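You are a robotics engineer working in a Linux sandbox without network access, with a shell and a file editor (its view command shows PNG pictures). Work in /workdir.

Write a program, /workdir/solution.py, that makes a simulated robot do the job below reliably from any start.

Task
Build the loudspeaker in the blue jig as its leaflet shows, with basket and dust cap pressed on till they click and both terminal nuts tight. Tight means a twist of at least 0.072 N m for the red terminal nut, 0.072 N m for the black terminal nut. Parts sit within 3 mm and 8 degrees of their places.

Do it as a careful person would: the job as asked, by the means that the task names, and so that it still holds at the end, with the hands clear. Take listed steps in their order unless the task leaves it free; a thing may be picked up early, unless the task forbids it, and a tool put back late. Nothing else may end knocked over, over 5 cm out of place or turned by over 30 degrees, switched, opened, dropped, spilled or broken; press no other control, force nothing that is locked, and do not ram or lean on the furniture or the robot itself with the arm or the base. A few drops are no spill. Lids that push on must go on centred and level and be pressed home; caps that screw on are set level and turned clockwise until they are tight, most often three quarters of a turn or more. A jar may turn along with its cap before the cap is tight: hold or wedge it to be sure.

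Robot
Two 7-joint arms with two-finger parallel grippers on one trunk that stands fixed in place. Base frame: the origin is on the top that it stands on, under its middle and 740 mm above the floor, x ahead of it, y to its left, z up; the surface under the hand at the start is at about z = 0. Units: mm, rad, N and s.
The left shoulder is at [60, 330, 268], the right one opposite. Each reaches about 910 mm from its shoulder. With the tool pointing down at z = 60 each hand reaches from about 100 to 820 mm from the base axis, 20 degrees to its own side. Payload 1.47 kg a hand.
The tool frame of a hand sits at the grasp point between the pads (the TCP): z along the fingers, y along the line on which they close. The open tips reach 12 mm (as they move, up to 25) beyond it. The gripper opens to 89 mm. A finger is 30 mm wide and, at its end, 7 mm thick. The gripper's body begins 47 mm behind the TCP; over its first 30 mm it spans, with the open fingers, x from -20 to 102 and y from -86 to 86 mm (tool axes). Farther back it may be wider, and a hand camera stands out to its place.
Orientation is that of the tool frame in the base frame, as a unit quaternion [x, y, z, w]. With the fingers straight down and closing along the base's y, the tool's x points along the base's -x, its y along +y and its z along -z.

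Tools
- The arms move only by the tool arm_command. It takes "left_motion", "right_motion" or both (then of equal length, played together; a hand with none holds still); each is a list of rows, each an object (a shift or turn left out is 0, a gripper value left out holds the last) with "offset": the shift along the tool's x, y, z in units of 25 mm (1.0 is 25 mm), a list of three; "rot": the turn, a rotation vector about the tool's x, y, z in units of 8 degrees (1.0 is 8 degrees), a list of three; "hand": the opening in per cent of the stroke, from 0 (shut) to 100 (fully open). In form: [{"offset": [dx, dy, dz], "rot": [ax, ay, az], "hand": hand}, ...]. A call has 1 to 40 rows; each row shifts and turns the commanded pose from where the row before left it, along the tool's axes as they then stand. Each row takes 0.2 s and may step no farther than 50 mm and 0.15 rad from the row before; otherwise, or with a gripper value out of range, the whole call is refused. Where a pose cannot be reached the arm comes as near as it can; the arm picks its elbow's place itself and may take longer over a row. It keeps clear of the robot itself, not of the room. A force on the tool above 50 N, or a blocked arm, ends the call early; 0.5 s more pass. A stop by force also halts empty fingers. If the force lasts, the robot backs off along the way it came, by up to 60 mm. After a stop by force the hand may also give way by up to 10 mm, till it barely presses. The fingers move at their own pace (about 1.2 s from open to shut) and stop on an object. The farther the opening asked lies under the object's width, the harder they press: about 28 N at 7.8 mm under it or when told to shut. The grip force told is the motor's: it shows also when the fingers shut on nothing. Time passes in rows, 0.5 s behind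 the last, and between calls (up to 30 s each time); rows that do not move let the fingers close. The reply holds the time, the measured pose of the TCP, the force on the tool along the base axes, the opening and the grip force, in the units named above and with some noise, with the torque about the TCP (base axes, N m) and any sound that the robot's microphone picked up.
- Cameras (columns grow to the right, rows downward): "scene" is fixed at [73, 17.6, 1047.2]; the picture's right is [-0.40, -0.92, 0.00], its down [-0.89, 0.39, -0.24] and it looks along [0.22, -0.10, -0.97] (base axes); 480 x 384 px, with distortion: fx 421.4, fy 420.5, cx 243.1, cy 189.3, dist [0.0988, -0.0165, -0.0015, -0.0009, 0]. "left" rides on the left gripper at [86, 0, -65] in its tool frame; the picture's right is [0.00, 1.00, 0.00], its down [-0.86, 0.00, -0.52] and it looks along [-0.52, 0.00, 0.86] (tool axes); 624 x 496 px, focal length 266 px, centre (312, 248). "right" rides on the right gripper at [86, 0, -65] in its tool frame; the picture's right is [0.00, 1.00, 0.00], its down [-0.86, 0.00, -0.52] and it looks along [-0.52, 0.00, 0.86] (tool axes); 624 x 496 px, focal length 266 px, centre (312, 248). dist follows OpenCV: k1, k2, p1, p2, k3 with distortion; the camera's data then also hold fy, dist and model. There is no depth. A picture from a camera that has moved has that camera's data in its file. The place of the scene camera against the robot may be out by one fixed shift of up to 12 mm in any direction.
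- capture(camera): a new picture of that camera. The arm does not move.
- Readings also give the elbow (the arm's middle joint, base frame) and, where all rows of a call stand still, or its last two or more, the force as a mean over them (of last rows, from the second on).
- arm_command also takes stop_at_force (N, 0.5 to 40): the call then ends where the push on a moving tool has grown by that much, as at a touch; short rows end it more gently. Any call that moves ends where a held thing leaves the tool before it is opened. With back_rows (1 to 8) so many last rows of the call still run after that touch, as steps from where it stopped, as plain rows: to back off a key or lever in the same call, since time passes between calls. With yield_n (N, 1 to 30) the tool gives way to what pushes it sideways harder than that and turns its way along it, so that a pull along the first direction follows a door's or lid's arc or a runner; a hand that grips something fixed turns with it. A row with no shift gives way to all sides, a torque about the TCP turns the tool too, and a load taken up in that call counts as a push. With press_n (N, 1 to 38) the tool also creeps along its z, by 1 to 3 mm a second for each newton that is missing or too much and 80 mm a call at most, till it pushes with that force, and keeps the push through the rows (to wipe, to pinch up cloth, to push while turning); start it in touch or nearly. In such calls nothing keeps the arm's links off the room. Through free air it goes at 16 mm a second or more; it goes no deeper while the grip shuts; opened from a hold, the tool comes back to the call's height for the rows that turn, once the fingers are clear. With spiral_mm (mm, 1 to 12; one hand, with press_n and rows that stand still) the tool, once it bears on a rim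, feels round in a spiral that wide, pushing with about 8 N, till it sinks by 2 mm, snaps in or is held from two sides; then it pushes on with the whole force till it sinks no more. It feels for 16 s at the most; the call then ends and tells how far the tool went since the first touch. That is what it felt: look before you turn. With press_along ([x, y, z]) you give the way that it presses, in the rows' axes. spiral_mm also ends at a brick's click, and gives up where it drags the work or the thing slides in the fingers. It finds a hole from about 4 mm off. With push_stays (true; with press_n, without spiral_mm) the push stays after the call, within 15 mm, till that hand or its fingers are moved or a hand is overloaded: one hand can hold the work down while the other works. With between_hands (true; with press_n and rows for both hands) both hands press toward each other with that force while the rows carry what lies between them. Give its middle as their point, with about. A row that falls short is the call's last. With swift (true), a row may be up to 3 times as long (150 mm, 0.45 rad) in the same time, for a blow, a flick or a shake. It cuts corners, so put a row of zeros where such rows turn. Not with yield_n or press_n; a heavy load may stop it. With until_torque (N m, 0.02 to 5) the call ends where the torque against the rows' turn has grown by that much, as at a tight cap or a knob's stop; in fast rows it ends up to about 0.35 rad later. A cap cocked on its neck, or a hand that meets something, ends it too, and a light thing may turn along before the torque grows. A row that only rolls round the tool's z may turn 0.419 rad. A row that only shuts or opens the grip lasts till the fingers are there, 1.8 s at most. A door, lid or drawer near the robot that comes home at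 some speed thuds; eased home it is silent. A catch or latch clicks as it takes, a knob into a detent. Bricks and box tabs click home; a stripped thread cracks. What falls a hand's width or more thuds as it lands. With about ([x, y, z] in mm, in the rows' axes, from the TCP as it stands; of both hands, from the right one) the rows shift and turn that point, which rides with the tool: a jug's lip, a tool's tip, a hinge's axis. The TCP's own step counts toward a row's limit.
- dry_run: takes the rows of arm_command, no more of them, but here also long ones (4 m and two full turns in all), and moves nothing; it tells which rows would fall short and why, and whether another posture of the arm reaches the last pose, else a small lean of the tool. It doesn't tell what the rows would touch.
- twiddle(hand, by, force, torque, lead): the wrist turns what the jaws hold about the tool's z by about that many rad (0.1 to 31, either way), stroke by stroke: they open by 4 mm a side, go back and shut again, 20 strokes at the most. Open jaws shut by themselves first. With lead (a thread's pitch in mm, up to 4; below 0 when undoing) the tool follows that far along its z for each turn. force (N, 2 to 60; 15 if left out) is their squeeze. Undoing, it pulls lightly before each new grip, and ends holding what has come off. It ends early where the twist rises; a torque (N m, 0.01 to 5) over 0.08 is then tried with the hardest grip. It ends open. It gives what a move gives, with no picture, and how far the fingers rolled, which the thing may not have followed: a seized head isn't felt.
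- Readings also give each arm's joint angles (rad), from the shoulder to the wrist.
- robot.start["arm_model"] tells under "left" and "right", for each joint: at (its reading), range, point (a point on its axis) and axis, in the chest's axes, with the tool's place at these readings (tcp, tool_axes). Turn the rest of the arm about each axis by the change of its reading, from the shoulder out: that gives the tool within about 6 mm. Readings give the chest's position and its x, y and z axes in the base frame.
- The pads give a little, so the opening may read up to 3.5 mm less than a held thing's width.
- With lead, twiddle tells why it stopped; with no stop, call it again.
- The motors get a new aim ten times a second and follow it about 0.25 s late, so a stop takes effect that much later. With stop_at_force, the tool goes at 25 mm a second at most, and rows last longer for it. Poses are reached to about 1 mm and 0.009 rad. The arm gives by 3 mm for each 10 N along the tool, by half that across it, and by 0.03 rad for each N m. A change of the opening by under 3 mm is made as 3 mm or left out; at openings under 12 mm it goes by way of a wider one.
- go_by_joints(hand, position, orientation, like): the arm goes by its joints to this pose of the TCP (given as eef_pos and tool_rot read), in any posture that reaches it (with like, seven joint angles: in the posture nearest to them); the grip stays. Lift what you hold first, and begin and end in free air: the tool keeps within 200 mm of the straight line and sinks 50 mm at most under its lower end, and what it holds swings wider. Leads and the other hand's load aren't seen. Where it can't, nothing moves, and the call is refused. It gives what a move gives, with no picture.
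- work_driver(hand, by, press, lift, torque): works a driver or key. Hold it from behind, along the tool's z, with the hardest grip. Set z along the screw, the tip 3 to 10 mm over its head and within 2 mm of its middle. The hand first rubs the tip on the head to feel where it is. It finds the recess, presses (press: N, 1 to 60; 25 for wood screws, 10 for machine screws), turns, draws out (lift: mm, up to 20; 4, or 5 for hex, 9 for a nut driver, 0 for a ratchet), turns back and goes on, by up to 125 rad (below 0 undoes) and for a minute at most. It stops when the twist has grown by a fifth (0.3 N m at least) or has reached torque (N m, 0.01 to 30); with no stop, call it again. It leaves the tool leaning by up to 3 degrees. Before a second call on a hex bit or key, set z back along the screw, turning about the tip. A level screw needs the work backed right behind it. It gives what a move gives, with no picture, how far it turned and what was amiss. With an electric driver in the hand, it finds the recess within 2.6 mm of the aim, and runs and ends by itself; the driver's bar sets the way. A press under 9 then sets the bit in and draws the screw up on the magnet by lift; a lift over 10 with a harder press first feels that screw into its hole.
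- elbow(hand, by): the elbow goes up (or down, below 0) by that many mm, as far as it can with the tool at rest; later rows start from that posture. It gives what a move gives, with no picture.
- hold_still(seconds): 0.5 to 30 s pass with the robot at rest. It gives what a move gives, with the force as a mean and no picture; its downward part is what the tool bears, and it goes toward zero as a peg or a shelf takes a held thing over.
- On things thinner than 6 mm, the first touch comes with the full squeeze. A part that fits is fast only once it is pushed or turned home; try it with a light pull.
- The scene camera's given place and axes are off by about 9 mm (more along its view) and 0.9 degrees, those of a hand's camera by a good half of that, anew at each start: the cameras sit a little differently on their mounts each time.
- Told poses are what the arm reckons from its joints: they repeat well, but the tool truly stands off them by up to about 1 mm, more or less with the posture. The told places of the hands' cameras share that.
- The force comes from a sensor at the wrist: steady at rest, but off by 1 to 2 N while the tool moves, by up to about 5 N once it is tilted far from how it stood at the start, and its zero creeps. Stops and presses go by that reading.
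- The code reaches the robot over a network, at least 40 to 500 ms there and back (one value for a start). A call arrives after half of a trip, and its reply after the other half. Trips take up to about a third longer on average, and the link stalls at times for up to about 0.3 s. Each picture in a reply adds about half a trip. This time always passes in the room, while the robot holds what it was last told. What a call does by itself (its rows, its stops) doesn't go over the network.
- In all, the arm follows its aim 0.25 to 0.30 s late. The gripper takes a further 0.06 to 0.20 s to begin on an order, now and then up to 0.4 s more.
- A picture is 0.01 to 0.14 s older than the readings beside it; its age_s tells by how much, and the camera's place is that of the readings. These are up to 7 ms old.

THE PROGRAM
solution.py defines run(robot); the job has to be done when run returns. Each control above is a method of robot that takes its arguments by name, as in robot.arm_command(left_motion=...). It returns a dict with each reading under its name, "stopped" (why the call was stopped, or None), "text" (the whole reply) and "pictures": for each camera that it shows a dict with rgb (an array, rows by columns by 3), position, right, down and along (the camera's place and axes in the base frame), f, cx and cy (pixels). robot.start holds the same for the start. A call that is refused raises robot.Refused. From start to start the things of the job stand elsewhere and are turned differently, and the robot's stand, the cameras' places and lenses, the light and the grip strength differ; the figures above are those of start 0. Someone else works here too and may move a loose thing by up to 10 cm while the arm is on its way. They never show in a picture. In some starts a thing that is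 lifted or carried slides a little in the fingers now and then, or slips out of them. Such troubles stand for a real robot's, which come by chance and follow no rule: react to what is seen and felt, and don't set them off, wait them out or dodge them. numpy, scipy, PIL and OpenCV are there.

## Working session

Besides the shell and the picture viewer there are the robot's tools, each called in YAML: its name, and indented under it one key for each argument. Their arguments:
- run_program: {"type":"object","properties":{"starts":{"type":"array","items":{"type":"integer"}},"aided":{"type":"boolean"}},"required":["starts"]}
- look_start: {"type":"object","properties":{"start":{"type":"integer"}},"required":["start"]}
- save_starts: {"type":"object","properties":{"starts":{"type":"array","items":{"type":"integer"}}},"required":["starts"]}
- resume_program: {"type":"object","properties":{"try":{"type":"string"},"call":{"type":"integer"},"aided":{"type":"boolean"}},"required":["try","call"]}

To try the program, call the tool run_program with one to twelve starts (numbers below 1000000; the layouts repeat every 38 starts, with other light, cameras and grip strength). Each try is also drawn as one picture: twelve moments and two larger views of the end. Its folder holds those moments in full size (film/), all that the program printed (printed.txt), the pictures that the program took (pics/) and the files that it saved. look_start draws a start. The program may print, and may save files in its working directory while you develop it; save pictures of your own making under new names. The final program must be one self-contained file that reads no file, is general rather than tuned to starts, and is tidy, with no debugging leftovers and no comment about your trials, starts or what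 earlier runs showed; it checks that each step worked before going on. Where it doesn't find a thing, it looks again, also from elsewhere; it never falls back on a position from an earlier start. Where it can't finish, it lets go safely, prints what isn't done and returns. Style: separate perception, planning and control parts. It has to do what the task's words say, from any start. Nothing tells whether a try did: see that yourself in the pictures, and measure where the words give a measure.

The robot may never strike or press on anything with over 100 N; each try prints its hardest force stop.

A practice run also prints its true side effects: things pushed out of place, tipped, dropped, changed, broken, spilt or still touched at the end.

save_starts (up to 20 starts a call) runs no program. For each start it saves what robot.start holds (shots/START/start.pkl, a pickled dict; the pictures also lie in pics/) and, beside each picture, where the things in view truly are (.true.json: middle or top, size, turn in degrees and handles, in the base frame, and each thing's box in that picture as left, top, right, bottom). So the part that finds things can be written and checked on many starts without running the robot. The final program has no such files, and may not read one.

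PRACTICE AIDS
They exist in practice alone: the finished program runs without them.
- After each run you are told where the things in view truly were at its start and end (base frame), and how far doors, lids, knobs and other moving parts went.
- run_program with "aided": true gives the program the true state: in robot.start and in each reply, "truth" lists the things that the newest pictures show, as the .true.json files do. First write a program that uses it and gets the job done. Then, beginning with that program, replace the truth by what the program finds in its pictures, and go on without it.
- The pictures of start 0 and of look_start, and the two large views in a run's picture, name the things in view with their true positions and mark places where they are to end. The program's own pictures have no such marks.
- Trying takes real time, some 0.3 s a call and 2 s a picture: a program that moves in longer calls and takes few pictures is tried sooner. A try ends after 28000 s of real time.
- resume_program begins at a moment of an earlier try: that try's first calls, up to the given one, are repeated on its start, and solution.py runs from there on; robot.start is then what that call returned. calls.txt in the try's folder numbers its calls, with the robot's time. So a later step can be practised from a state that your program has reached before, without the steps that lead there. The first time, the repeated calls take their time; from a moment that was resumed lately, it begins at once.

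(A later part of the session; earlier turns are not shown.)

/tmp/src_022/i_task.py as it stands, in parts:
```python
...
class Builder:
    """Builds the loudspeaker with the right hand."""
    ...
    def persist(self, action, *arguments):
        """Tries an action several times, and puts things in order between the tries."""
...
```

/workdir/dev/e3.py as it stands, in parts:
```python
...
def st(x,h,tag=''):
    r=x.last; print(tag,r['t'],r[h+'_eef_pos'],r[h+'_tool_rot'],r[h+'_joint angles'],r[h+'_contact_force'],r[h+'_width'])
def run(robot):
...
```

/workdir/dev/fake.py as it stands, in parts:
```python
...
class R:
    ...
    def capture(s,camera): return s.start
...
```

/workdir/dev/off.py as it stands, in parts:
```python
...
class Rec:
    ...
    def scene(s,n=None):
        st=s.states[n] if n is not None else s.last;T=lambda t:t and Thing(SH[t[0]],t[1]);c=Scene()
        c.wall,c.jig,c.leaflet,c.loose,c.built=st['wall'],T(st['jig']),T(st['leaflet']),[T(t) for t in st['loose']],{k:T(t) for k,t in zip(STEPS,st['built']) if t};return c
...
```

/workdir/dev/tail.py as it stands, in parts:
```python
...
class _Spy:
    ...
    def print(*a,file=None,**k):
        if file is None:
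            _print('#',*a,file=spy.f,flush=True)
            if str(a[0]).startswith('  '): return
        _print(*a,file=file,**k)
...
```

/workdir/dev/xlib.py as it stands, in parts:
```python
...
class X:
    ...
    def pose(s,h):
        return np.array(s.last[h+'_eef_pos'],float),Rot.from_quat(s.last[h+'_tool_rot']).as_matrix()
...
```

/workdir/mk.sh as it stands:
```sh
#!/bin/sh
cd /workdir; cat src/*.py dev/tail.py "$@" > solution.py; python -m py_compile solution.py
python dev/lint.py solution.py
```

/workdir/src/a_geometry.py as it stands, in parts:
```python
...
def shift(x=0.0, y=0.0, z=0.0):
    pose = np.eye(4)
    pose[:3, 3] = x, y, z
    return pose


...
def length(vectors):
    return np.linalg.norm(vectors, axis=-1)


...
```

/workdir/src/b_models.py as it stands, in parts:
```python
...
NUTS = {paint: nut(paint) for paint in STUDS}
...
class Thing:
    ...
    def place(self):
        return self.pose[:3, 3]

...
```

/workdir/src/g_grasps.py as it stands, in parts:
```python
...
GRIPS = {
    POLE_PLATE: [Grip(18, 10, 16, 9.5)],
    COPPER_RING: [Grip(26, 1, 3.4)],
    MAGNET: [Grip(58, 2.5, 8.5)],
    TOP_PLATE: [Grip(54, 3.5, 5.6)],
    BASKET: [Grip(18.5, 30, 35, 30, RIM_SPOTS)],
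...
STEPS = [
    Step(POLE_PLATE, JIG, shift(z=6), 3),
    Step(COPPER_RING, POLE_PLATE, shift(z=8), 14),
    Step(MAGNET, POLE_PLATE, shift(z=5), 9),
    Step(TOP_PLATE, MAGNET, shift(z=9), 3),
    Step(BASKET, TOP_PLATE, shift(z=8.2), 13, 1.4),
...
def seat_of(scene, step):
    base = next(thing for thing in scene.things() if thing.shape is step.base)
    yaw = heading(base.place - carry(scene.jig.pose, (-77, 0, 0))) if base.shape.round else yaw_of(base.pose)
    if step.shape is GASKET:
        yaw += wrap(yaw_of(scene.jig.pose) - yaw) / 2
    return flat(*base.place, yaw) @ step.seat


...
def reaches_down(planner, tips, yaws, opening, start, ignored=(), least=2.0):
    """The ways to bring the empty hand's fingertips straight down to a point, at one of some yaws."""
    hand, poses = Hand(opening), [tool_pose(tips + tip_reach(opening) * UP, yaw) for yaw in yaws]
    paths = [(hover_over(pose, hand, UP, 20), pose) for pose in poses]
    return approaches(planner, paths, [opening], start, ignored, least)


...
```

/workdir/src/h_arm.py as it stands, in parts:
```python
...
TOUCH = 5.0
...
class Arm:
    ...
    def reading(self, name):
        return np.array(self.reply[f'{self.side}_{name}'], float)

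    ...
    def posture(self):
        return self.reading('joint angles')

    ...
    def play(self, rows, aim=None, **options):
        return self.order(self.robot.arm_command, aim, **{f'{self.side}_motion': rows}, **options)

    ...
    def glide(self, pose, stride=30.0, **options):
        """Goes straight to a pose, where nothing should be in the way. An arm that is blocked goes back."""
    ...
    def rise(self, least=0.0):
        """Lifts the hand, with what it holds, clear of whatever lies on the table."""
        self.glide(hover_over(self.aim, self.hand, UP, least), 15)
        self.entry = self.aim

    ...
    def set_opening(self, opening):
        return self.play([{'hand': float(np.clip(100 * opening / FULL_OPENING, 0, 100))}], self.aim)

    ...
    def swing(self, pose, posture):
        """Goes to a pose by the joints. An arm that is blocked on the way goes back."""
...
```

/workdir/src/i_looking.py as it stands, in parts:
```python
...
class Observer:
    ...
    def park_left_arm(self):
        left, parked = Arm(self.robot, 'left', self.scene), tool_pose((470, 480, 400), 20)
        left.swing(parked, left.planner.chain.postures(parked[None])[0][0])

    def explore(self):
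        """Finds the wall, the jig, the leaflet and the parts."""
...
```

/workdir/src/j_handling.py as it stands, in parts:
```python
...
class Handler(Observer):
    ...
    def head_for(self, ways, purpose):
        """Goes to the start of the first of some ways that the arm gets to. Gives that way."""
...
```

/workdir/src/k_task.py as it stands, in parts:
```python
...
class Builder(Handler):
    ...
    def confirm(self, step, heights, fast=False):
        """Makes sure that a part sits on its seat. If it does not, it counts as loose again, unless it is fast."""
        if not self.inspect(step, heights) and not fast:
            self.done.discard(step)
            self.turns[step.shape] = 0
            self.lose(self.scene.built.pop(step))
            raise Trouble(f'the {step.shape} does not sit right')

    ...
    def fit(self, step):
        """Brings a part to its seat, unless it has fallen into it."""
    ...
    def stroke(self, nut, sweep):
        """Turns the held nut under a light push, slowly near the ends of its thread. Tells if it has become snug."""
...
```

View /workdir/runs/067_start288/film.png

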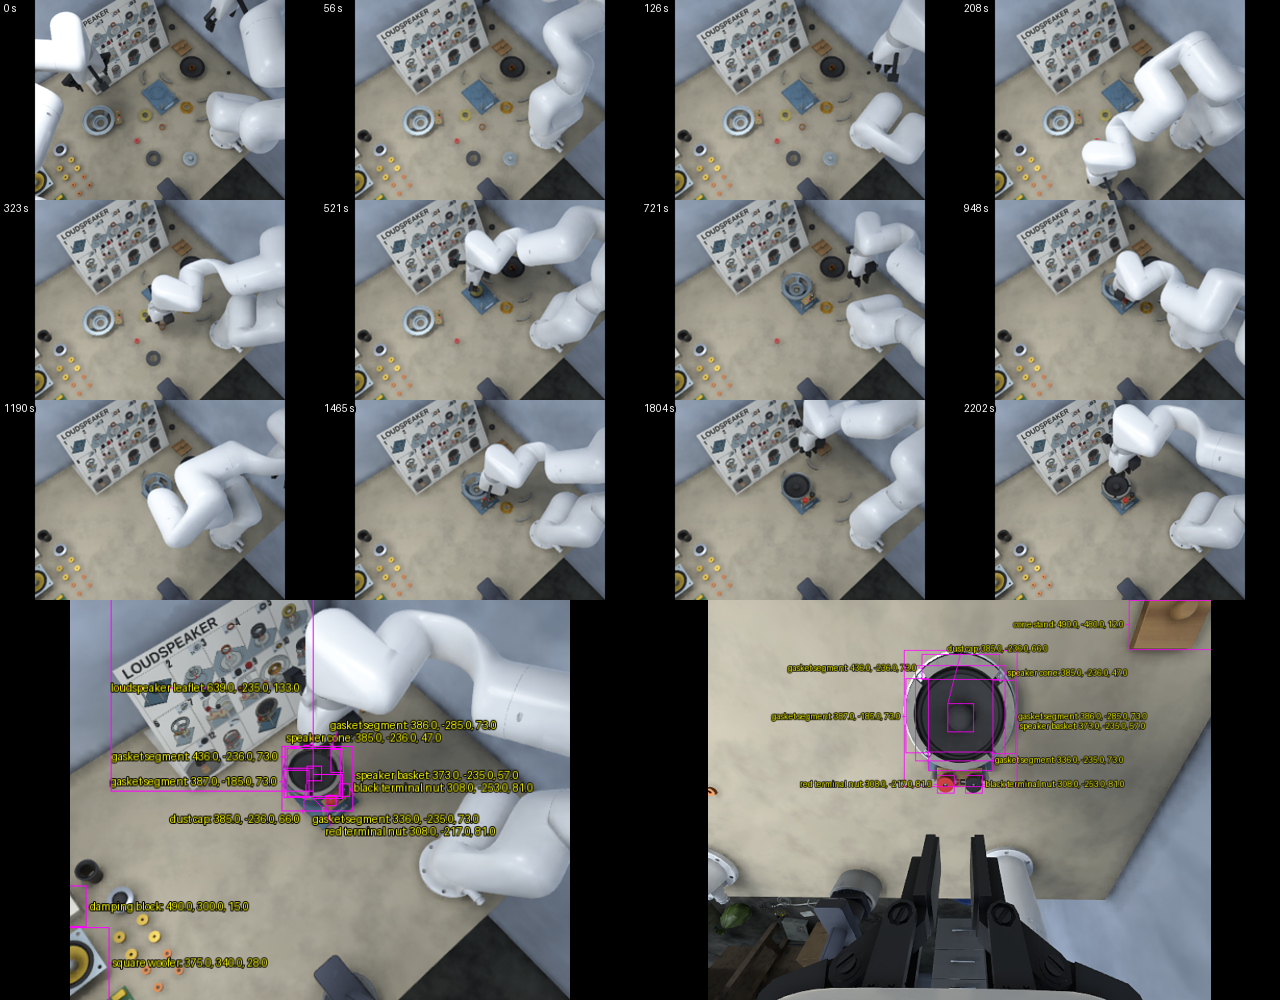

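```bash
cd /workdir && cat > /tmp/st.py <<'EOF'
import re,glob,numpy as np
for r in sorted(glob.glob('/workdir/runs/06[2367]_*')):
    try: L=open(r+'/log.txt').read().split('\n')
    except: continue
    out=[]
    for i,l in enumerate(L):
        if "'until_torque'" in l:
            g=lambda l:[eval(x) for x in re.findall(r'\[[-0-9., ]+\]',l.split('->')[1])[:3]]
            t=lambda l:float(l.split('->')[1].split()[0])
            a,b=g(L[i-1]),g(l)
            out.append('%s%.0f'%('*' if 'stopped' in l else '',b[1][2]-a[1][2]))
    print(r[-12:],' '.join(out))
EOF
python /tmp/st.py
```

```text
062_start205 3 4 3 3 4 0 3 *0 1 0 5 3 4 0 4 *0
062_start210 4 4 3 3 3 2 3 *0 2 3 0 1 3 3 0 0 *1
062_start211 
062_start212 3 4 4 2 3 3 2 *0 4 3 2 4 2 3 1 *1
062_start214 3 2 4 4 2 4 2 *1 1 1 1 0 3 3 0 *1
062_start215 4 0 3 2 0 3 2 *1 1 2 -0 1 1 2 0 *-0
062_start216 2 3 *0 2 3 5 5 4 *1 4 4 3 2 2 2 3 *1
062_start218 4 3 3 4 4 *0 3 *-0 2 *-1 3 *1 1 4 4 3 *0
062_start219 3 4 4 5 3 3 3 *0 3 *-0 1 *-0 2 *-0 -0 5 *0
062_start220 2 3 1 -1 3 4 3 *1 4 0 3 3 0 0 1 1 *1
062_start221 4 4 3 5 3 3 4 *0 3 2 0 3 2 3 3 2 *1
063_start249 4 3 5 3 3 4 4 *1 4 3 4 3 3 4 4 *-0
063_start251 0 4 3 0 4 1 3 *0 3 0 0 0 -0 0 2 *0
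063_start258 2 3 3 1 2 2 3 *-0 4 0 0 0 0 3 -0 0
063_start260 3 3 1 3 4 3 2 *0 3 1 1 0 1 1 1 *-0
063_start261 3 4 2 3 4 4 4 *-0 4 -1 2 3 0 -0 2 *-0
063_start262 4 4 4 4 4 3 4 *1 0 1 2 1 4 3 3 *-0
063_start263 3 3 3 4 4 3 4 *1 3 3 4 3 4 4 0 3 *0
063_start264 2 3 3 2 0 3 1 *1 1 4 3 3 0 3 3 *-0
063_start265 3 3 3 4 4 3 3 *0 3 0 3 2 4 3 3 *1
066_start266 3 3 1 2 4 2 3 *0 3 0 3 3 0 3 3 3 *0
066_start267 4 4 3 3 3 4 3 *2 3 4 *1 *0 1 *1 6 0 2 *1
066_start268 3 4 3 3 *0 3 3 3 *1 4 0 4 -0 2 -0 0 *-1
066_start269 4 1 3 3 3 3 1 *0 0 0 3 3 0 -0 0 *-0
066_start270 4 3 4 3 3 4 4 *0 2 4 4 1 4 4 2 3 *0
066_start271 3 5 3 4 4 4 3 *0
066_start272 -0 3 0 0 3 3 0 *1 0 0 *0
066_start273 3 4 *0 3 3 3 4 *0 5 3 2 0 1 3 0 *0
066_start274 3 3 3 4 1 3 3 *0 0 1 0 2 3 0 0 *1
066_start275 0 3 3 4 3 4 4 *0 3 5 0 3 2 -0 3 1 *0
066_start276 3 4 3 4 4 4 4 *0 3 1 2 2 3 3 4 *-0
067_start277 3 4 4 3 4 3 4 *1
067_start278 4 5 4 4 4 4 4 *1 3 3 4 3 3 2 4 3 *0
067_start279 5 3 3 4 3 4 4 *-0 2 3 2 2 -0 2 1 *-0
067_start280 3 -0 3 3 3 3 1 *0 -0 1 3 3 3 0 0 *0
067_start281 3 3 3 4 3 *0 *1 3 *0 *0 *0 3 3 1 1 *0 0 3 4 *0
067_start282 4 4 2 4 *0 3 4 *0 3 2 *0 3 *-0 5 3 0 3 *0
067_start283 1 3 3 3 0 3 0 *1 0 0 1 -0 3 1 1 0 *-0
067_start284 4 3 4 3 0 4 3 *-0 3 5 1 2 2 2 0 *0
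067_start285 1 3 3 3 3 2 3 *0 *0 0 0 4 1 0 0 0 *1
067_start286 3 3 3 3 3 3 3 *0 -0 0 -0 0 3 3 -0 3 *0
067_start287 0 4 3 3 3 3 3 *0 3 0 3 4 3 0 1 *-0
067_start288 4 6 3 4 2 3 5 *-0 0 0 0 1 0 4 3 *1
```

```bash
cd /workdir && cat src/e_scene.py && cat src/i_looking.py
```

```text
STOCK = [POLE_PLATE, COPPER_RING, MAGNET, TOP_PLATE, BASKET, *COLLARS.values(), *NUTS.values(), SPIDER, CONE,
         DUST_CAP, *[GASKET] * 4, CONE_STAND]
TALL = (CONE, BASKET, JIG)


class Scene:
    """What is known of the room and of the things in it: those that lie loose, are built in (by step) or are held."""

    TABLE_BACK, KIT_WIDTH = -50.0, 800.0

    def __init__(self):
        self.wall, self.jig, self.leaflet = -1100.0, None, None
        self.loose, self.built, self.load = [], {}, None
        self.disturbed = set()

    @property
    def front(self):
        """The x of the wall ahead, which the leaflet stands against."""
        return self.leaflet.place[0] + 205 if self.leaflet else 630.0

    def area(self, middle=None, reach=0.0):
        """Two corners of the table that the kit lies on, or of the part of it round a place."""
        corners = np.array([[self.TABLE_BACK, self.wall], [self.front, self.wall + self.KIT_WIDTH]])
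        if middle is None:
            return corners
        return np.clip([middle[:2] - reach, middle[:2] + reach], corners[0], corners[1] + [0, 100])

    def furniture(self, wary=True):
        """What the arm must keep off. Until the leaflet is found, being wary adds all places where it might stand."""
        blocks = [Box('wall', (-1000, -2000, -100), (2000, self.wall, 2000)),
                  Box('wall', (self.front, -2000, -100), (2000, 2000, 2000)), *LEFT_ARM_PARKED, *MAST]
        if self.leaflet:
            pose, half = self.leaflet.pose, 211
        elif wary:
            pose, half = shift(self.jig.place[0] + 130 if self.jig else 400), 1500
        else:
            return blocks
        return [*blocks, Box('paper', (-1, -half, -200), (328, half, 2), pose @ turn(y=-54))]

    def in_sight(self, sight, points):
        """Whether neither the fingers, nor the room, nor the robot's base hide some points."""
        seen = sight.shows(points, 2)
        for block in self.furniture(wary=False) + [RIGHT_COLUMN, RIGHT_FOOT]:
            seen[seen] = ~block.hides(sight.eye, points[seen], 0)
        return seen

    def things(self):
        return [thing for thing in [self.jig, *self.parts()] if thing]

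    def parts(self):
        return [*self.built.values(), *self.loose]

    def around(self, thing):
        """The other things that may hide some of a thing."""
        return [other for other in self.things() if other is not thing
                and apart(other.pose, thing.pose) < other.shape.radius + thing.shape.radius + 2 * other.shape.height]

    def overhanging(self, thing, floor):
        """The loose things that reach over a thing, above some height."""
        plan = cKDTree(thing.skin()[:, :2])
        return [other for other in self.loose if other is not thing and other.shape is not CONE_STAND
                and (plan.query(other.skin()[other.skin()[:, 2] > floor, :2])[0] < 4).any()]

    def missing(self):
        return list(Counter(STOCK) - Counter(thing.shape for thing in [*self.parts(), self.load] if thing))

    def forget_moved(self, things, views):
        """Forgets those of some loose things that new views no longer show in their places, and gives them."""
        moved = []
        for thing in list(things):
            others = [other for other in self.things() if other is not thing and other.shape in TALL]
            others += [other for other in self.around(thing) if other not in others]
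            near = [view for view in best_views(thing, views, self, others, 2) if length(view.eye - thing.middle) < 360]
            if near and paint_match(thing, near, others) < 0.5 and examine(thing, near, self, others)[1] < 0.3:
                print('  forget', thing.shape, thing.place.round())  # DEV
                NOTE('forget', thing, near, others)  # DEV
                self.loose.remove(thing)
                moved.append(thing)
        return moved

    def discover(self, views, area):
        """Looks in some views for the things that are missing; first for those that may hide others."""
        for tall in (True, False):
            shapes = [shape for shape in self.missing() if (shape in TALL) == tall]
            if not shapes:
                continue
            chart = Chart(views, self, *area, [thing for thing in self.things() if thing.shape in (CONE, BASKET)])
            matches = []
            for shape in shapes:
                count = 3 + 2 * STOCK.count(shape)
                for thing in cone_candidates(chart, self) if shape is CONE else chart.candidates(shape, count):
                    hiders = [other for other in self.around(thing) if other.shape in TALL]
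                    matches.append(examine(thing, views, self, hiders, 4, *leeway(thing)))
            self.admit(matches)

    def discover_stray(self, shape, views, area, guesses=()):
        """Looks in some views for a part that has fallen: at some likely poses, and then anywhere in an area."""
        for candidates in ([Thing(shape, pose) for pose in guesses], stray_candidates(shape, views, self, area)):
            if shape in self.missing():
                self.admit([examine(thing, views, self, self.around(thing), 3, 3, 12) for thing in candidates])

    def measure(self, thing, views):
        """Fits a loose thing to some close views. One that may have fallen is tried in each way that it could rest."""
        def fits_of(guesses):
            return [examine(guess, views, self, self.around(thing), 4, *leeway(guess)) for guess in guesses]

        fits, disturbed = fits_of(resting_poses(thing)), thing.shape in self.disturbed
        if disturbed and thing.shape not in (*FACES_ALIKE, *TALL):
            fits += fits_of(guess.turned_over() for guess in resting_poses(thing))
        if disturbed and thing.shape in WHEELS and thing.lowest < 5 and best_of(fits)[1] < 0.8:
            fits += fits_of(thing.on_rim(side) for side in range(0, 360, 24))
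        if len(fits) > 1: print('  either way', *[np.round([tilt_of(t.pose), t.lowest, m], 2) for t, m in fits])  # DEV
        return max(fits, key=lambda fit: plausibility(*fit, views, self.around(thing)))

    def has_room_for(self, thing):
        """Whether a thing could rest so: not inside anything else, and not in mid-air."""
        blocks = [*self.furniture(wary=False), RIGHT_FOOT, RIGHT_COLUMN]
        borne = thing.lowest < 35 or any(other.shape in TALL for other in self.around(thing))
        return (all((block.distance(thing.skin()) < -3).mean() < 0.15 for block in blocks)
                and borne and thing.lowest > -9 and not any(map(thing.overlaps, self.parts())))

    def admit(self, matches):
        """Takes in the missing things that match the pictures best."""
        for thing, match in sorted(matches, key=lambda pair: -pair[1]):
            if match > GOOD_MATCH and thing.shape in self.missing() and self.has_room_for(thing):
                self.loose.append(simplest(thing))
                print('  found', thing.shape, thing.place.round(), round(tilt_of(thing.pose)), round(match, 2))  # DEV


def simplest(thing):
    """The same thing: top up if its faces are alike, with its y level if it is round, and flat if it nearly is."""
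    if thing.shape in FACES_ALIKE and thing.pose[2, 2] < 0:
        thing = thing.turned_over()
    thing = Thing(thing.shape, thing.pose @ turn(z=thing.shape.round * heading(thing.pose[2])))
    level = Thing(thing.shape, flat(*thing.middle[:2], 0, 0 if thing.shape.round else yaw_of(thing.pose)))
    if thing.shape is CONE or length(thing.pose[2, :2]) > 0.14 or thing.highest > thing.shape.height + 2.5:
        return thing
    return level if thing.pose[2, 2] > 0 else level.turned_over()


def levelled(thing, height):
    """The pose of a nearly upright thing, if it is known to stand level at some height."""
    return flat(*thing.middle[:2], height, yaw_of(thing.pose))


def leeway(thing):
    """By how much the height and the tilt of a loose thing may differ from what is expected."""
    lies_flat = thing.shape is not CONE and length(thing.pose[2, :2]) < 1e-3 and thing.lowest < 3
    return (0.5, 0.0) if lies_flat else (4.0, 6.0)


# ======================================================================================
# Control: looking
# ======================================================================================


class Observer:
    """Takes the right hand's camera about, to keep the scene up to date.

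    `views` are the pictures since anything was last moved, and `lost` is a thing that is no longer where it was.
    """

    def __init__(self, robot):
        self.robot, self.scene = robot, Scene()
        self.arm = Arm(robot, 'right', self.scene)
        self.planner, self.camera = self.arm.planner, self.arm.camera
        self.views, self.lost = [], None

    def look(self):
        self.views.append(self.arm.look())
        return self.views[-1]

    def look_from(self, poses, count=None):
        """Takes a picture from each pose that the arm gets to, or from the first few."""
        views = []
        for pose in poses:
            try:
                self.arm.travel(pose)
            except Trouble:
                continue
            views.append(self.look())
            if len(views) == count:
                break
        return views

    def survey(self, area, count):
        self.arm.spread(FULL_OPENING)
        return self.look_from(survey_poses(self.planner, self.camera, area, self.views, count, self.arm.posture))

    def look_at(self, thing, eyes=()):
        poses = viewpoints(self.planner, self.camera, thing, self.arm.hand, eyes, self.arm.posture)
        return self.look_from(itertools.islice(poses, 6), 1)

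    def park_left_arm(self):
        left, parked = Arm(self.robot, 'left', self.scene), tool_pose((470, 480, 400), 20)
        left.swing(parked, left.planner.chain.postures(parked[None])[0][0])

    def explore(self):
        """Finds the wall, the jig, the leaflet and the parts."""
        scene = self.scene
        self.views.append(self.arm.view_in(self.robot.start))
        scene.wall = find_wall(self.views, scene) + 15
        self.find_jig()
        scene.leaflet = find_leaflet(scene.jig, self.views)
        self.survey(scene.area(), 9)
        scene.wall -= 150
        scene.wall = find_wall(self.views, scene) + 2
        scene.leaflet = find_leaflet(scene.jig, self.views)
        scene.discover(self.views, scene.area())
        upright = [thing for thing in scene.things() if thing.shape not in (CONE, CONE_STAND, GASKET)]
        calibrate(self.camera, upright, self.views, (3, 2, 1.5))
        if scene.missing():
            self.survey(scene.area(), 6)
            scene.discover(self.views, scene.area())

    def find_jig(self):
        """Finds the jig, and looks at it from all round to learn where the camera sits on the hand."""
        scene = self.scene
        area = np.array([[100, scene.wall + 150], [560, scene.wall + 600]])
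        for _ in range(5):
            self.survey(area, 2)
            scene.jig = jig = find_jig(self.views, scene, area)
            if jig:
                outward = heading(jig.place[:2] - RIGHT_COLUMN.at)
                sides = (-130, 115), (-60, 140), (10, 115), (80, 140), (150, 115)
                views = self.look_from(tool_pose(carry(jig.pose, (-24, 0, height)), outward + yaw)
                                       for yaw, height in sides)
                align_with_readings(self.camera, self.views)
                scene.jig = calibrate_on_jig(self.camera, jig, views, self.views)
            if scene.jig:
                return
        raise Trouble('the jig was not found')

    def lose(self, thing):
        """Notes that a thing has gone from its place."""
        if thing in self.scene.loose:
            self.scene.loose.remove(thing)
        self.scene.disturbed.add(thing.shape)
        self.views, self.lost = [], thing

    def take_stock(self, area, stray=None):
        """Brings the scene up to date in an area. A stray shape is sought in any pose."""
        if not self.views:
            raise NoWay('the camera could not be brought to look')
        self.scene.forget_moved(self.scene.loose, self.views)
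        self.scene.discover(self.views, area)
        if stray in self.scene.missing():
            middle = np.r_[area.mean(0), 0]
            views = sorted(self.views, key=lambda view: length(view.eye - middle))[:int(np.ptp(area[:, 0]) / 38)]
            self.scene.discover_stray(stray, views, area, open_seats(self.scene, stray))

    def find_lost(self):
        """Looks round the place where a thing was lost."""
        scene, thing, self.lost = self.scene, self.lost, None
        area = scene.area(thing.middle, 150)
        self.survey(area, 2)
        self.take_stock(area)
        if thing.shape in scene.missing():
            self.survey(area, 2)
            for _ in range(3):
                self.look_at(Thing(MAGNET, shift(*thing.middle[:2], 40)), [view.eye for view in self.views[4:]])
            self.take_stock(area, thing.shape)

    def locate(self, thing, views):
        """Measures a loose thing in some close views, and checks that all round it is as it was."""
        scene, others = self.scene, self.scene.around(thing)
        fitted, match = scene.measure(thing, views)
        print('  locate', thing.shape, step_between(thing.pose, fitted.pose).round(1), fitted.place.round(1), round(match, 2))  # DEV
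        NOTE('locate', fitted, views, others)  # DEV
        if match > (FAINT_MATCH if thing.shape is GASKET else GOOD_MATCH):
            thing.pose = fitted.pose
        elif best_views(thing, views, scene, others, 1):
            self.lose(thing)
            raise Trouble(f'the {thing.shape} is not where it was')
        neighbours = [other for other in scene.loose if other is not thing and apart(other.pose, thing.pose) < 200]
        for other in scene.forget_moved(neighbours, views[-1:]):
            self.lose(other)
            raise Trouble(f'the {other.shape} is not where it was')
```

```bash
cd /workdir && cat > dev/x_turn.py <<'EOF'
def experiment(robot):
    b = Builder(robot); arm = b.arm
    b.park_left_arm(); b.explore(); b.persist(b.feel_table)
    step = next(s for s in STEPS if s.shape is NUTS['red'])
    for s in STEPS[:STEPS.index(step)]:
        b.persist(b.do, s)
    def put(s):
        if s not in b.scene.built:
            b.fit(s); b.confirm(s, [s.rest])
    b.persist(put, step)
    nut, grip = b.scene.built[step], GRIPS[step.shape][0]
    seat = seat_of(b.scene, step)[:3, 3]
    tips = np.r_[(seat + nut.place)[:2] / 2, seat[2] + grip.height]
    ways = reaches_down(b.planner, tips, range(0, 360, 15), grip.width + 7, arm.posture, [nut], 1.0)
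    arm.set_opening(grip.width + 7)
    way = b.head_for(sorted(ways, key=lambda way: way.posture[6]), 'turn')
    def grab():
        arm.glide(shift(z=max(nut.place[2] - seat[2], 0) / 2 + b.overreach) @ way.pose, stop_at_force=TOUCH)
        zero = arm.reading('contact_force')
        arm.set_opening(0)
        return zero
    def leave():
        arm.set_opening(grip.width + 4.5); arm.rise(14); arm.set_opening(way.opening); arm.swing(way.hover, way.posture)
    for _ in range(3):
        grab(); b.stroke(nut, 250); leave()
    t0 = arm.reply['t']; kicks = Counter(); steps = Counter()
    block = int(arm.reply['t'] * 10) % 2
    while arm.reply['t'] < t0 + 1000:
        block += 1; mode = 'AB'[block % 2]
        zero = grab(); w0 = arm.opening; fs = []
        opts = {} if mode == 'A' else dict(press_n=3)
        for sign in [1] * 12 + [-1] * 12:
            p0, f0 = arm.pose[:3, 3], arm.reading('contact_force')
            arm.play([{'rot': [0, 0, sign * 3 / 8]}], **opts)
            f = arm.reading('contact_force') - zero; fs.append(f[2]); steps[mode] += 1
            d = arm.pose[:3, 3] - p0
            if arm.reply['stopped'] or abs(arm.opening - w0) > 0.6 or length(d) > 1.5 or length((f + zero - f0)[:2]) > 2 or f[2] > 6.5:
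                kicks[mode] += 1
                print('  kick', mode, robot.n, d.round(1), f.round(1), arm.opening, arm.reply['stopped'])
                if abs(arm.opening - w0) > 0.6 or arm.reply['stopped']: break
        print('  block', mode, np.round(fs).astype(int).tolist(), round(arm.pose[2, 3] - way.pose[2, 3], 1))
        arm.set_opening(grip.width + 4.5); arm.rise(14)
        r = robot.capture(camera='right')
        tr = {t['name']: t for t in r['truth']} if isinstance(r['truth'], list) else r['truth']
        bk = [v for k, v in tr.items() if 'basket' in k]
        mid = np.array(bk[0]['middle']) if bk else None
        print('  basket', mid)
        if mid is not None and (length(mid[:2] - b.scene.jig.place[:2] + [13, 0]) > 6 or abs(mid[2] - 57) > 3):
            print('BURST in mode', mode, arm.reply['t'] - t0, mid); break
        arm.set_opening(way.opening); arm.swing(way.hover, way.posture)
    print('steps', dict(steps), 'kicks', dict(kicks))
EOF
ls shots | head -3; ls shots/0 shots/0/pics 2>/dev/null; head -c 600 $(ls shots/0/pics/*right*.true.json shots/0/*right*.true.json 2>/dev/null | head -1); grep -n "truth" dev/*.py | head
```

```text
0
1
10
shots/0:
pics
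start.pkl

shots/0/pics:
000_left.json
000_left.png
000_left.true.json
000_right.json
000_right.png
000_right.true.json
000_scene.json
000_scene.png
000_scene.true.json
{"time_s": 0.0, "things": [{"name": "pole plate", "centre": [240.0, 29.0, 11.0], "size": [56.0, 56.0, 22.0], "yaw": 51.0, "tilt": 0, "foot_top_z": [0.0, 22.0]}, {"name": "copper ring", "centre": [498.0, -86.0, 3.0], "size": [26.0, 26.0, 6.0], "yaw": 72.0, "tilt": 0, "foot_top_z": [0.0, 6.0], "box": [523, 220, 545, 238]}, {"name": "ring magnet", "centre": [448.0, 63.0, 6.0], "size": [58.0, 58.0, 12.0], "yaw": -177.0, "tilt": 0, "foot_top_z": [0.0, 12.0]}, {"name": "top plate", "centre": [176.0, -175.0, 6.0], "size": [54.0, 54.0, 11.0], "yaw": 107.0, "tilt": 0, "foot_top_z": [0.0, 11.0]}, {"namedev/e1.py:4:    print(robot.start.get('truth'))
dev/e1.py:9:    print(r.get('truth'))
dev/e7.py:5:        r=robot.capture(camera='right');S.append(dict(r['pictures']['right'],tag=tag,w=arm.opening,truth=r.get('truth')));print(tag,arm.reply['t'],arm.pose[:3,3].round(),round(yaw_of(arm.pose)),arm.reading('joint angles').round(2),file=open('log.txt','a'));return arm.view_in(r)
dev/off.py:22:def truth_of(k):
dev/off.py:31:        for t in s.get('truth') or []: T[(t['name'],tuple(t['centre']))]=t
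dev/off.py:32:    for t in truth_of(int(d.split('start')[-1])): T[(t['name'],tuple(t['centre']))]=t
dev/off.py:58:    T=truth_of(k);th=[x for x in map(true_thing,T) if x];sc=Scene()
dev/off.py:67:    T=truth_of(k);th=[x for x in map(true_thing,T) if x];sc=Scene();x,y=np.ravel(JIGS[k])[:2]
dev/tail.py:10:    v=_vi(self,reply);p=dict(reply['pictures'][self.side],w=self.opening,tag='',truth=reply.get('truth'),call=self.robot.n);p['rgb']=cv2.imencode('.png',v.rgb)[1];v.index=len(_S);_S.append(p);return v
dev/truth.py:1:def truth_of(k):
```

```bash
cd /workdir && ls -la dev/x_turn.py && sed -i "s/bk\[0\]\['middle'\]/bk[0]['centre']/" dev/x_turn.py && sed -n 26,33p dev/off.py && grep -n "centre" dev/x_turn.py && ./mk.sh dev/x_turn.py
```

```text
-rw-r--r-- 1 agent agent 2861 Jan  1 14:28 dev/x_turn.py
    return list(T.values())
def load(d):
    S=pickle.load(open(d+'/shots.pkl','rb'));cam=Camera(S[0]);V=[View(s,cam,s['w'],None) for s in S];T={}
    for s,v in zip(S,V):
        v.tag=s['tag']
        for t in s.get('truth') or []: T[(t['name'],tuple(t['centre']))]=t
    for t in truth_of(int(d.split('start')[-1])): T[(t['name'],tuple(t['centre']))]=t
    return V,cam,list(T.values())
46:        mid = np.array(bk[0]['centre']) if bk else None
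```

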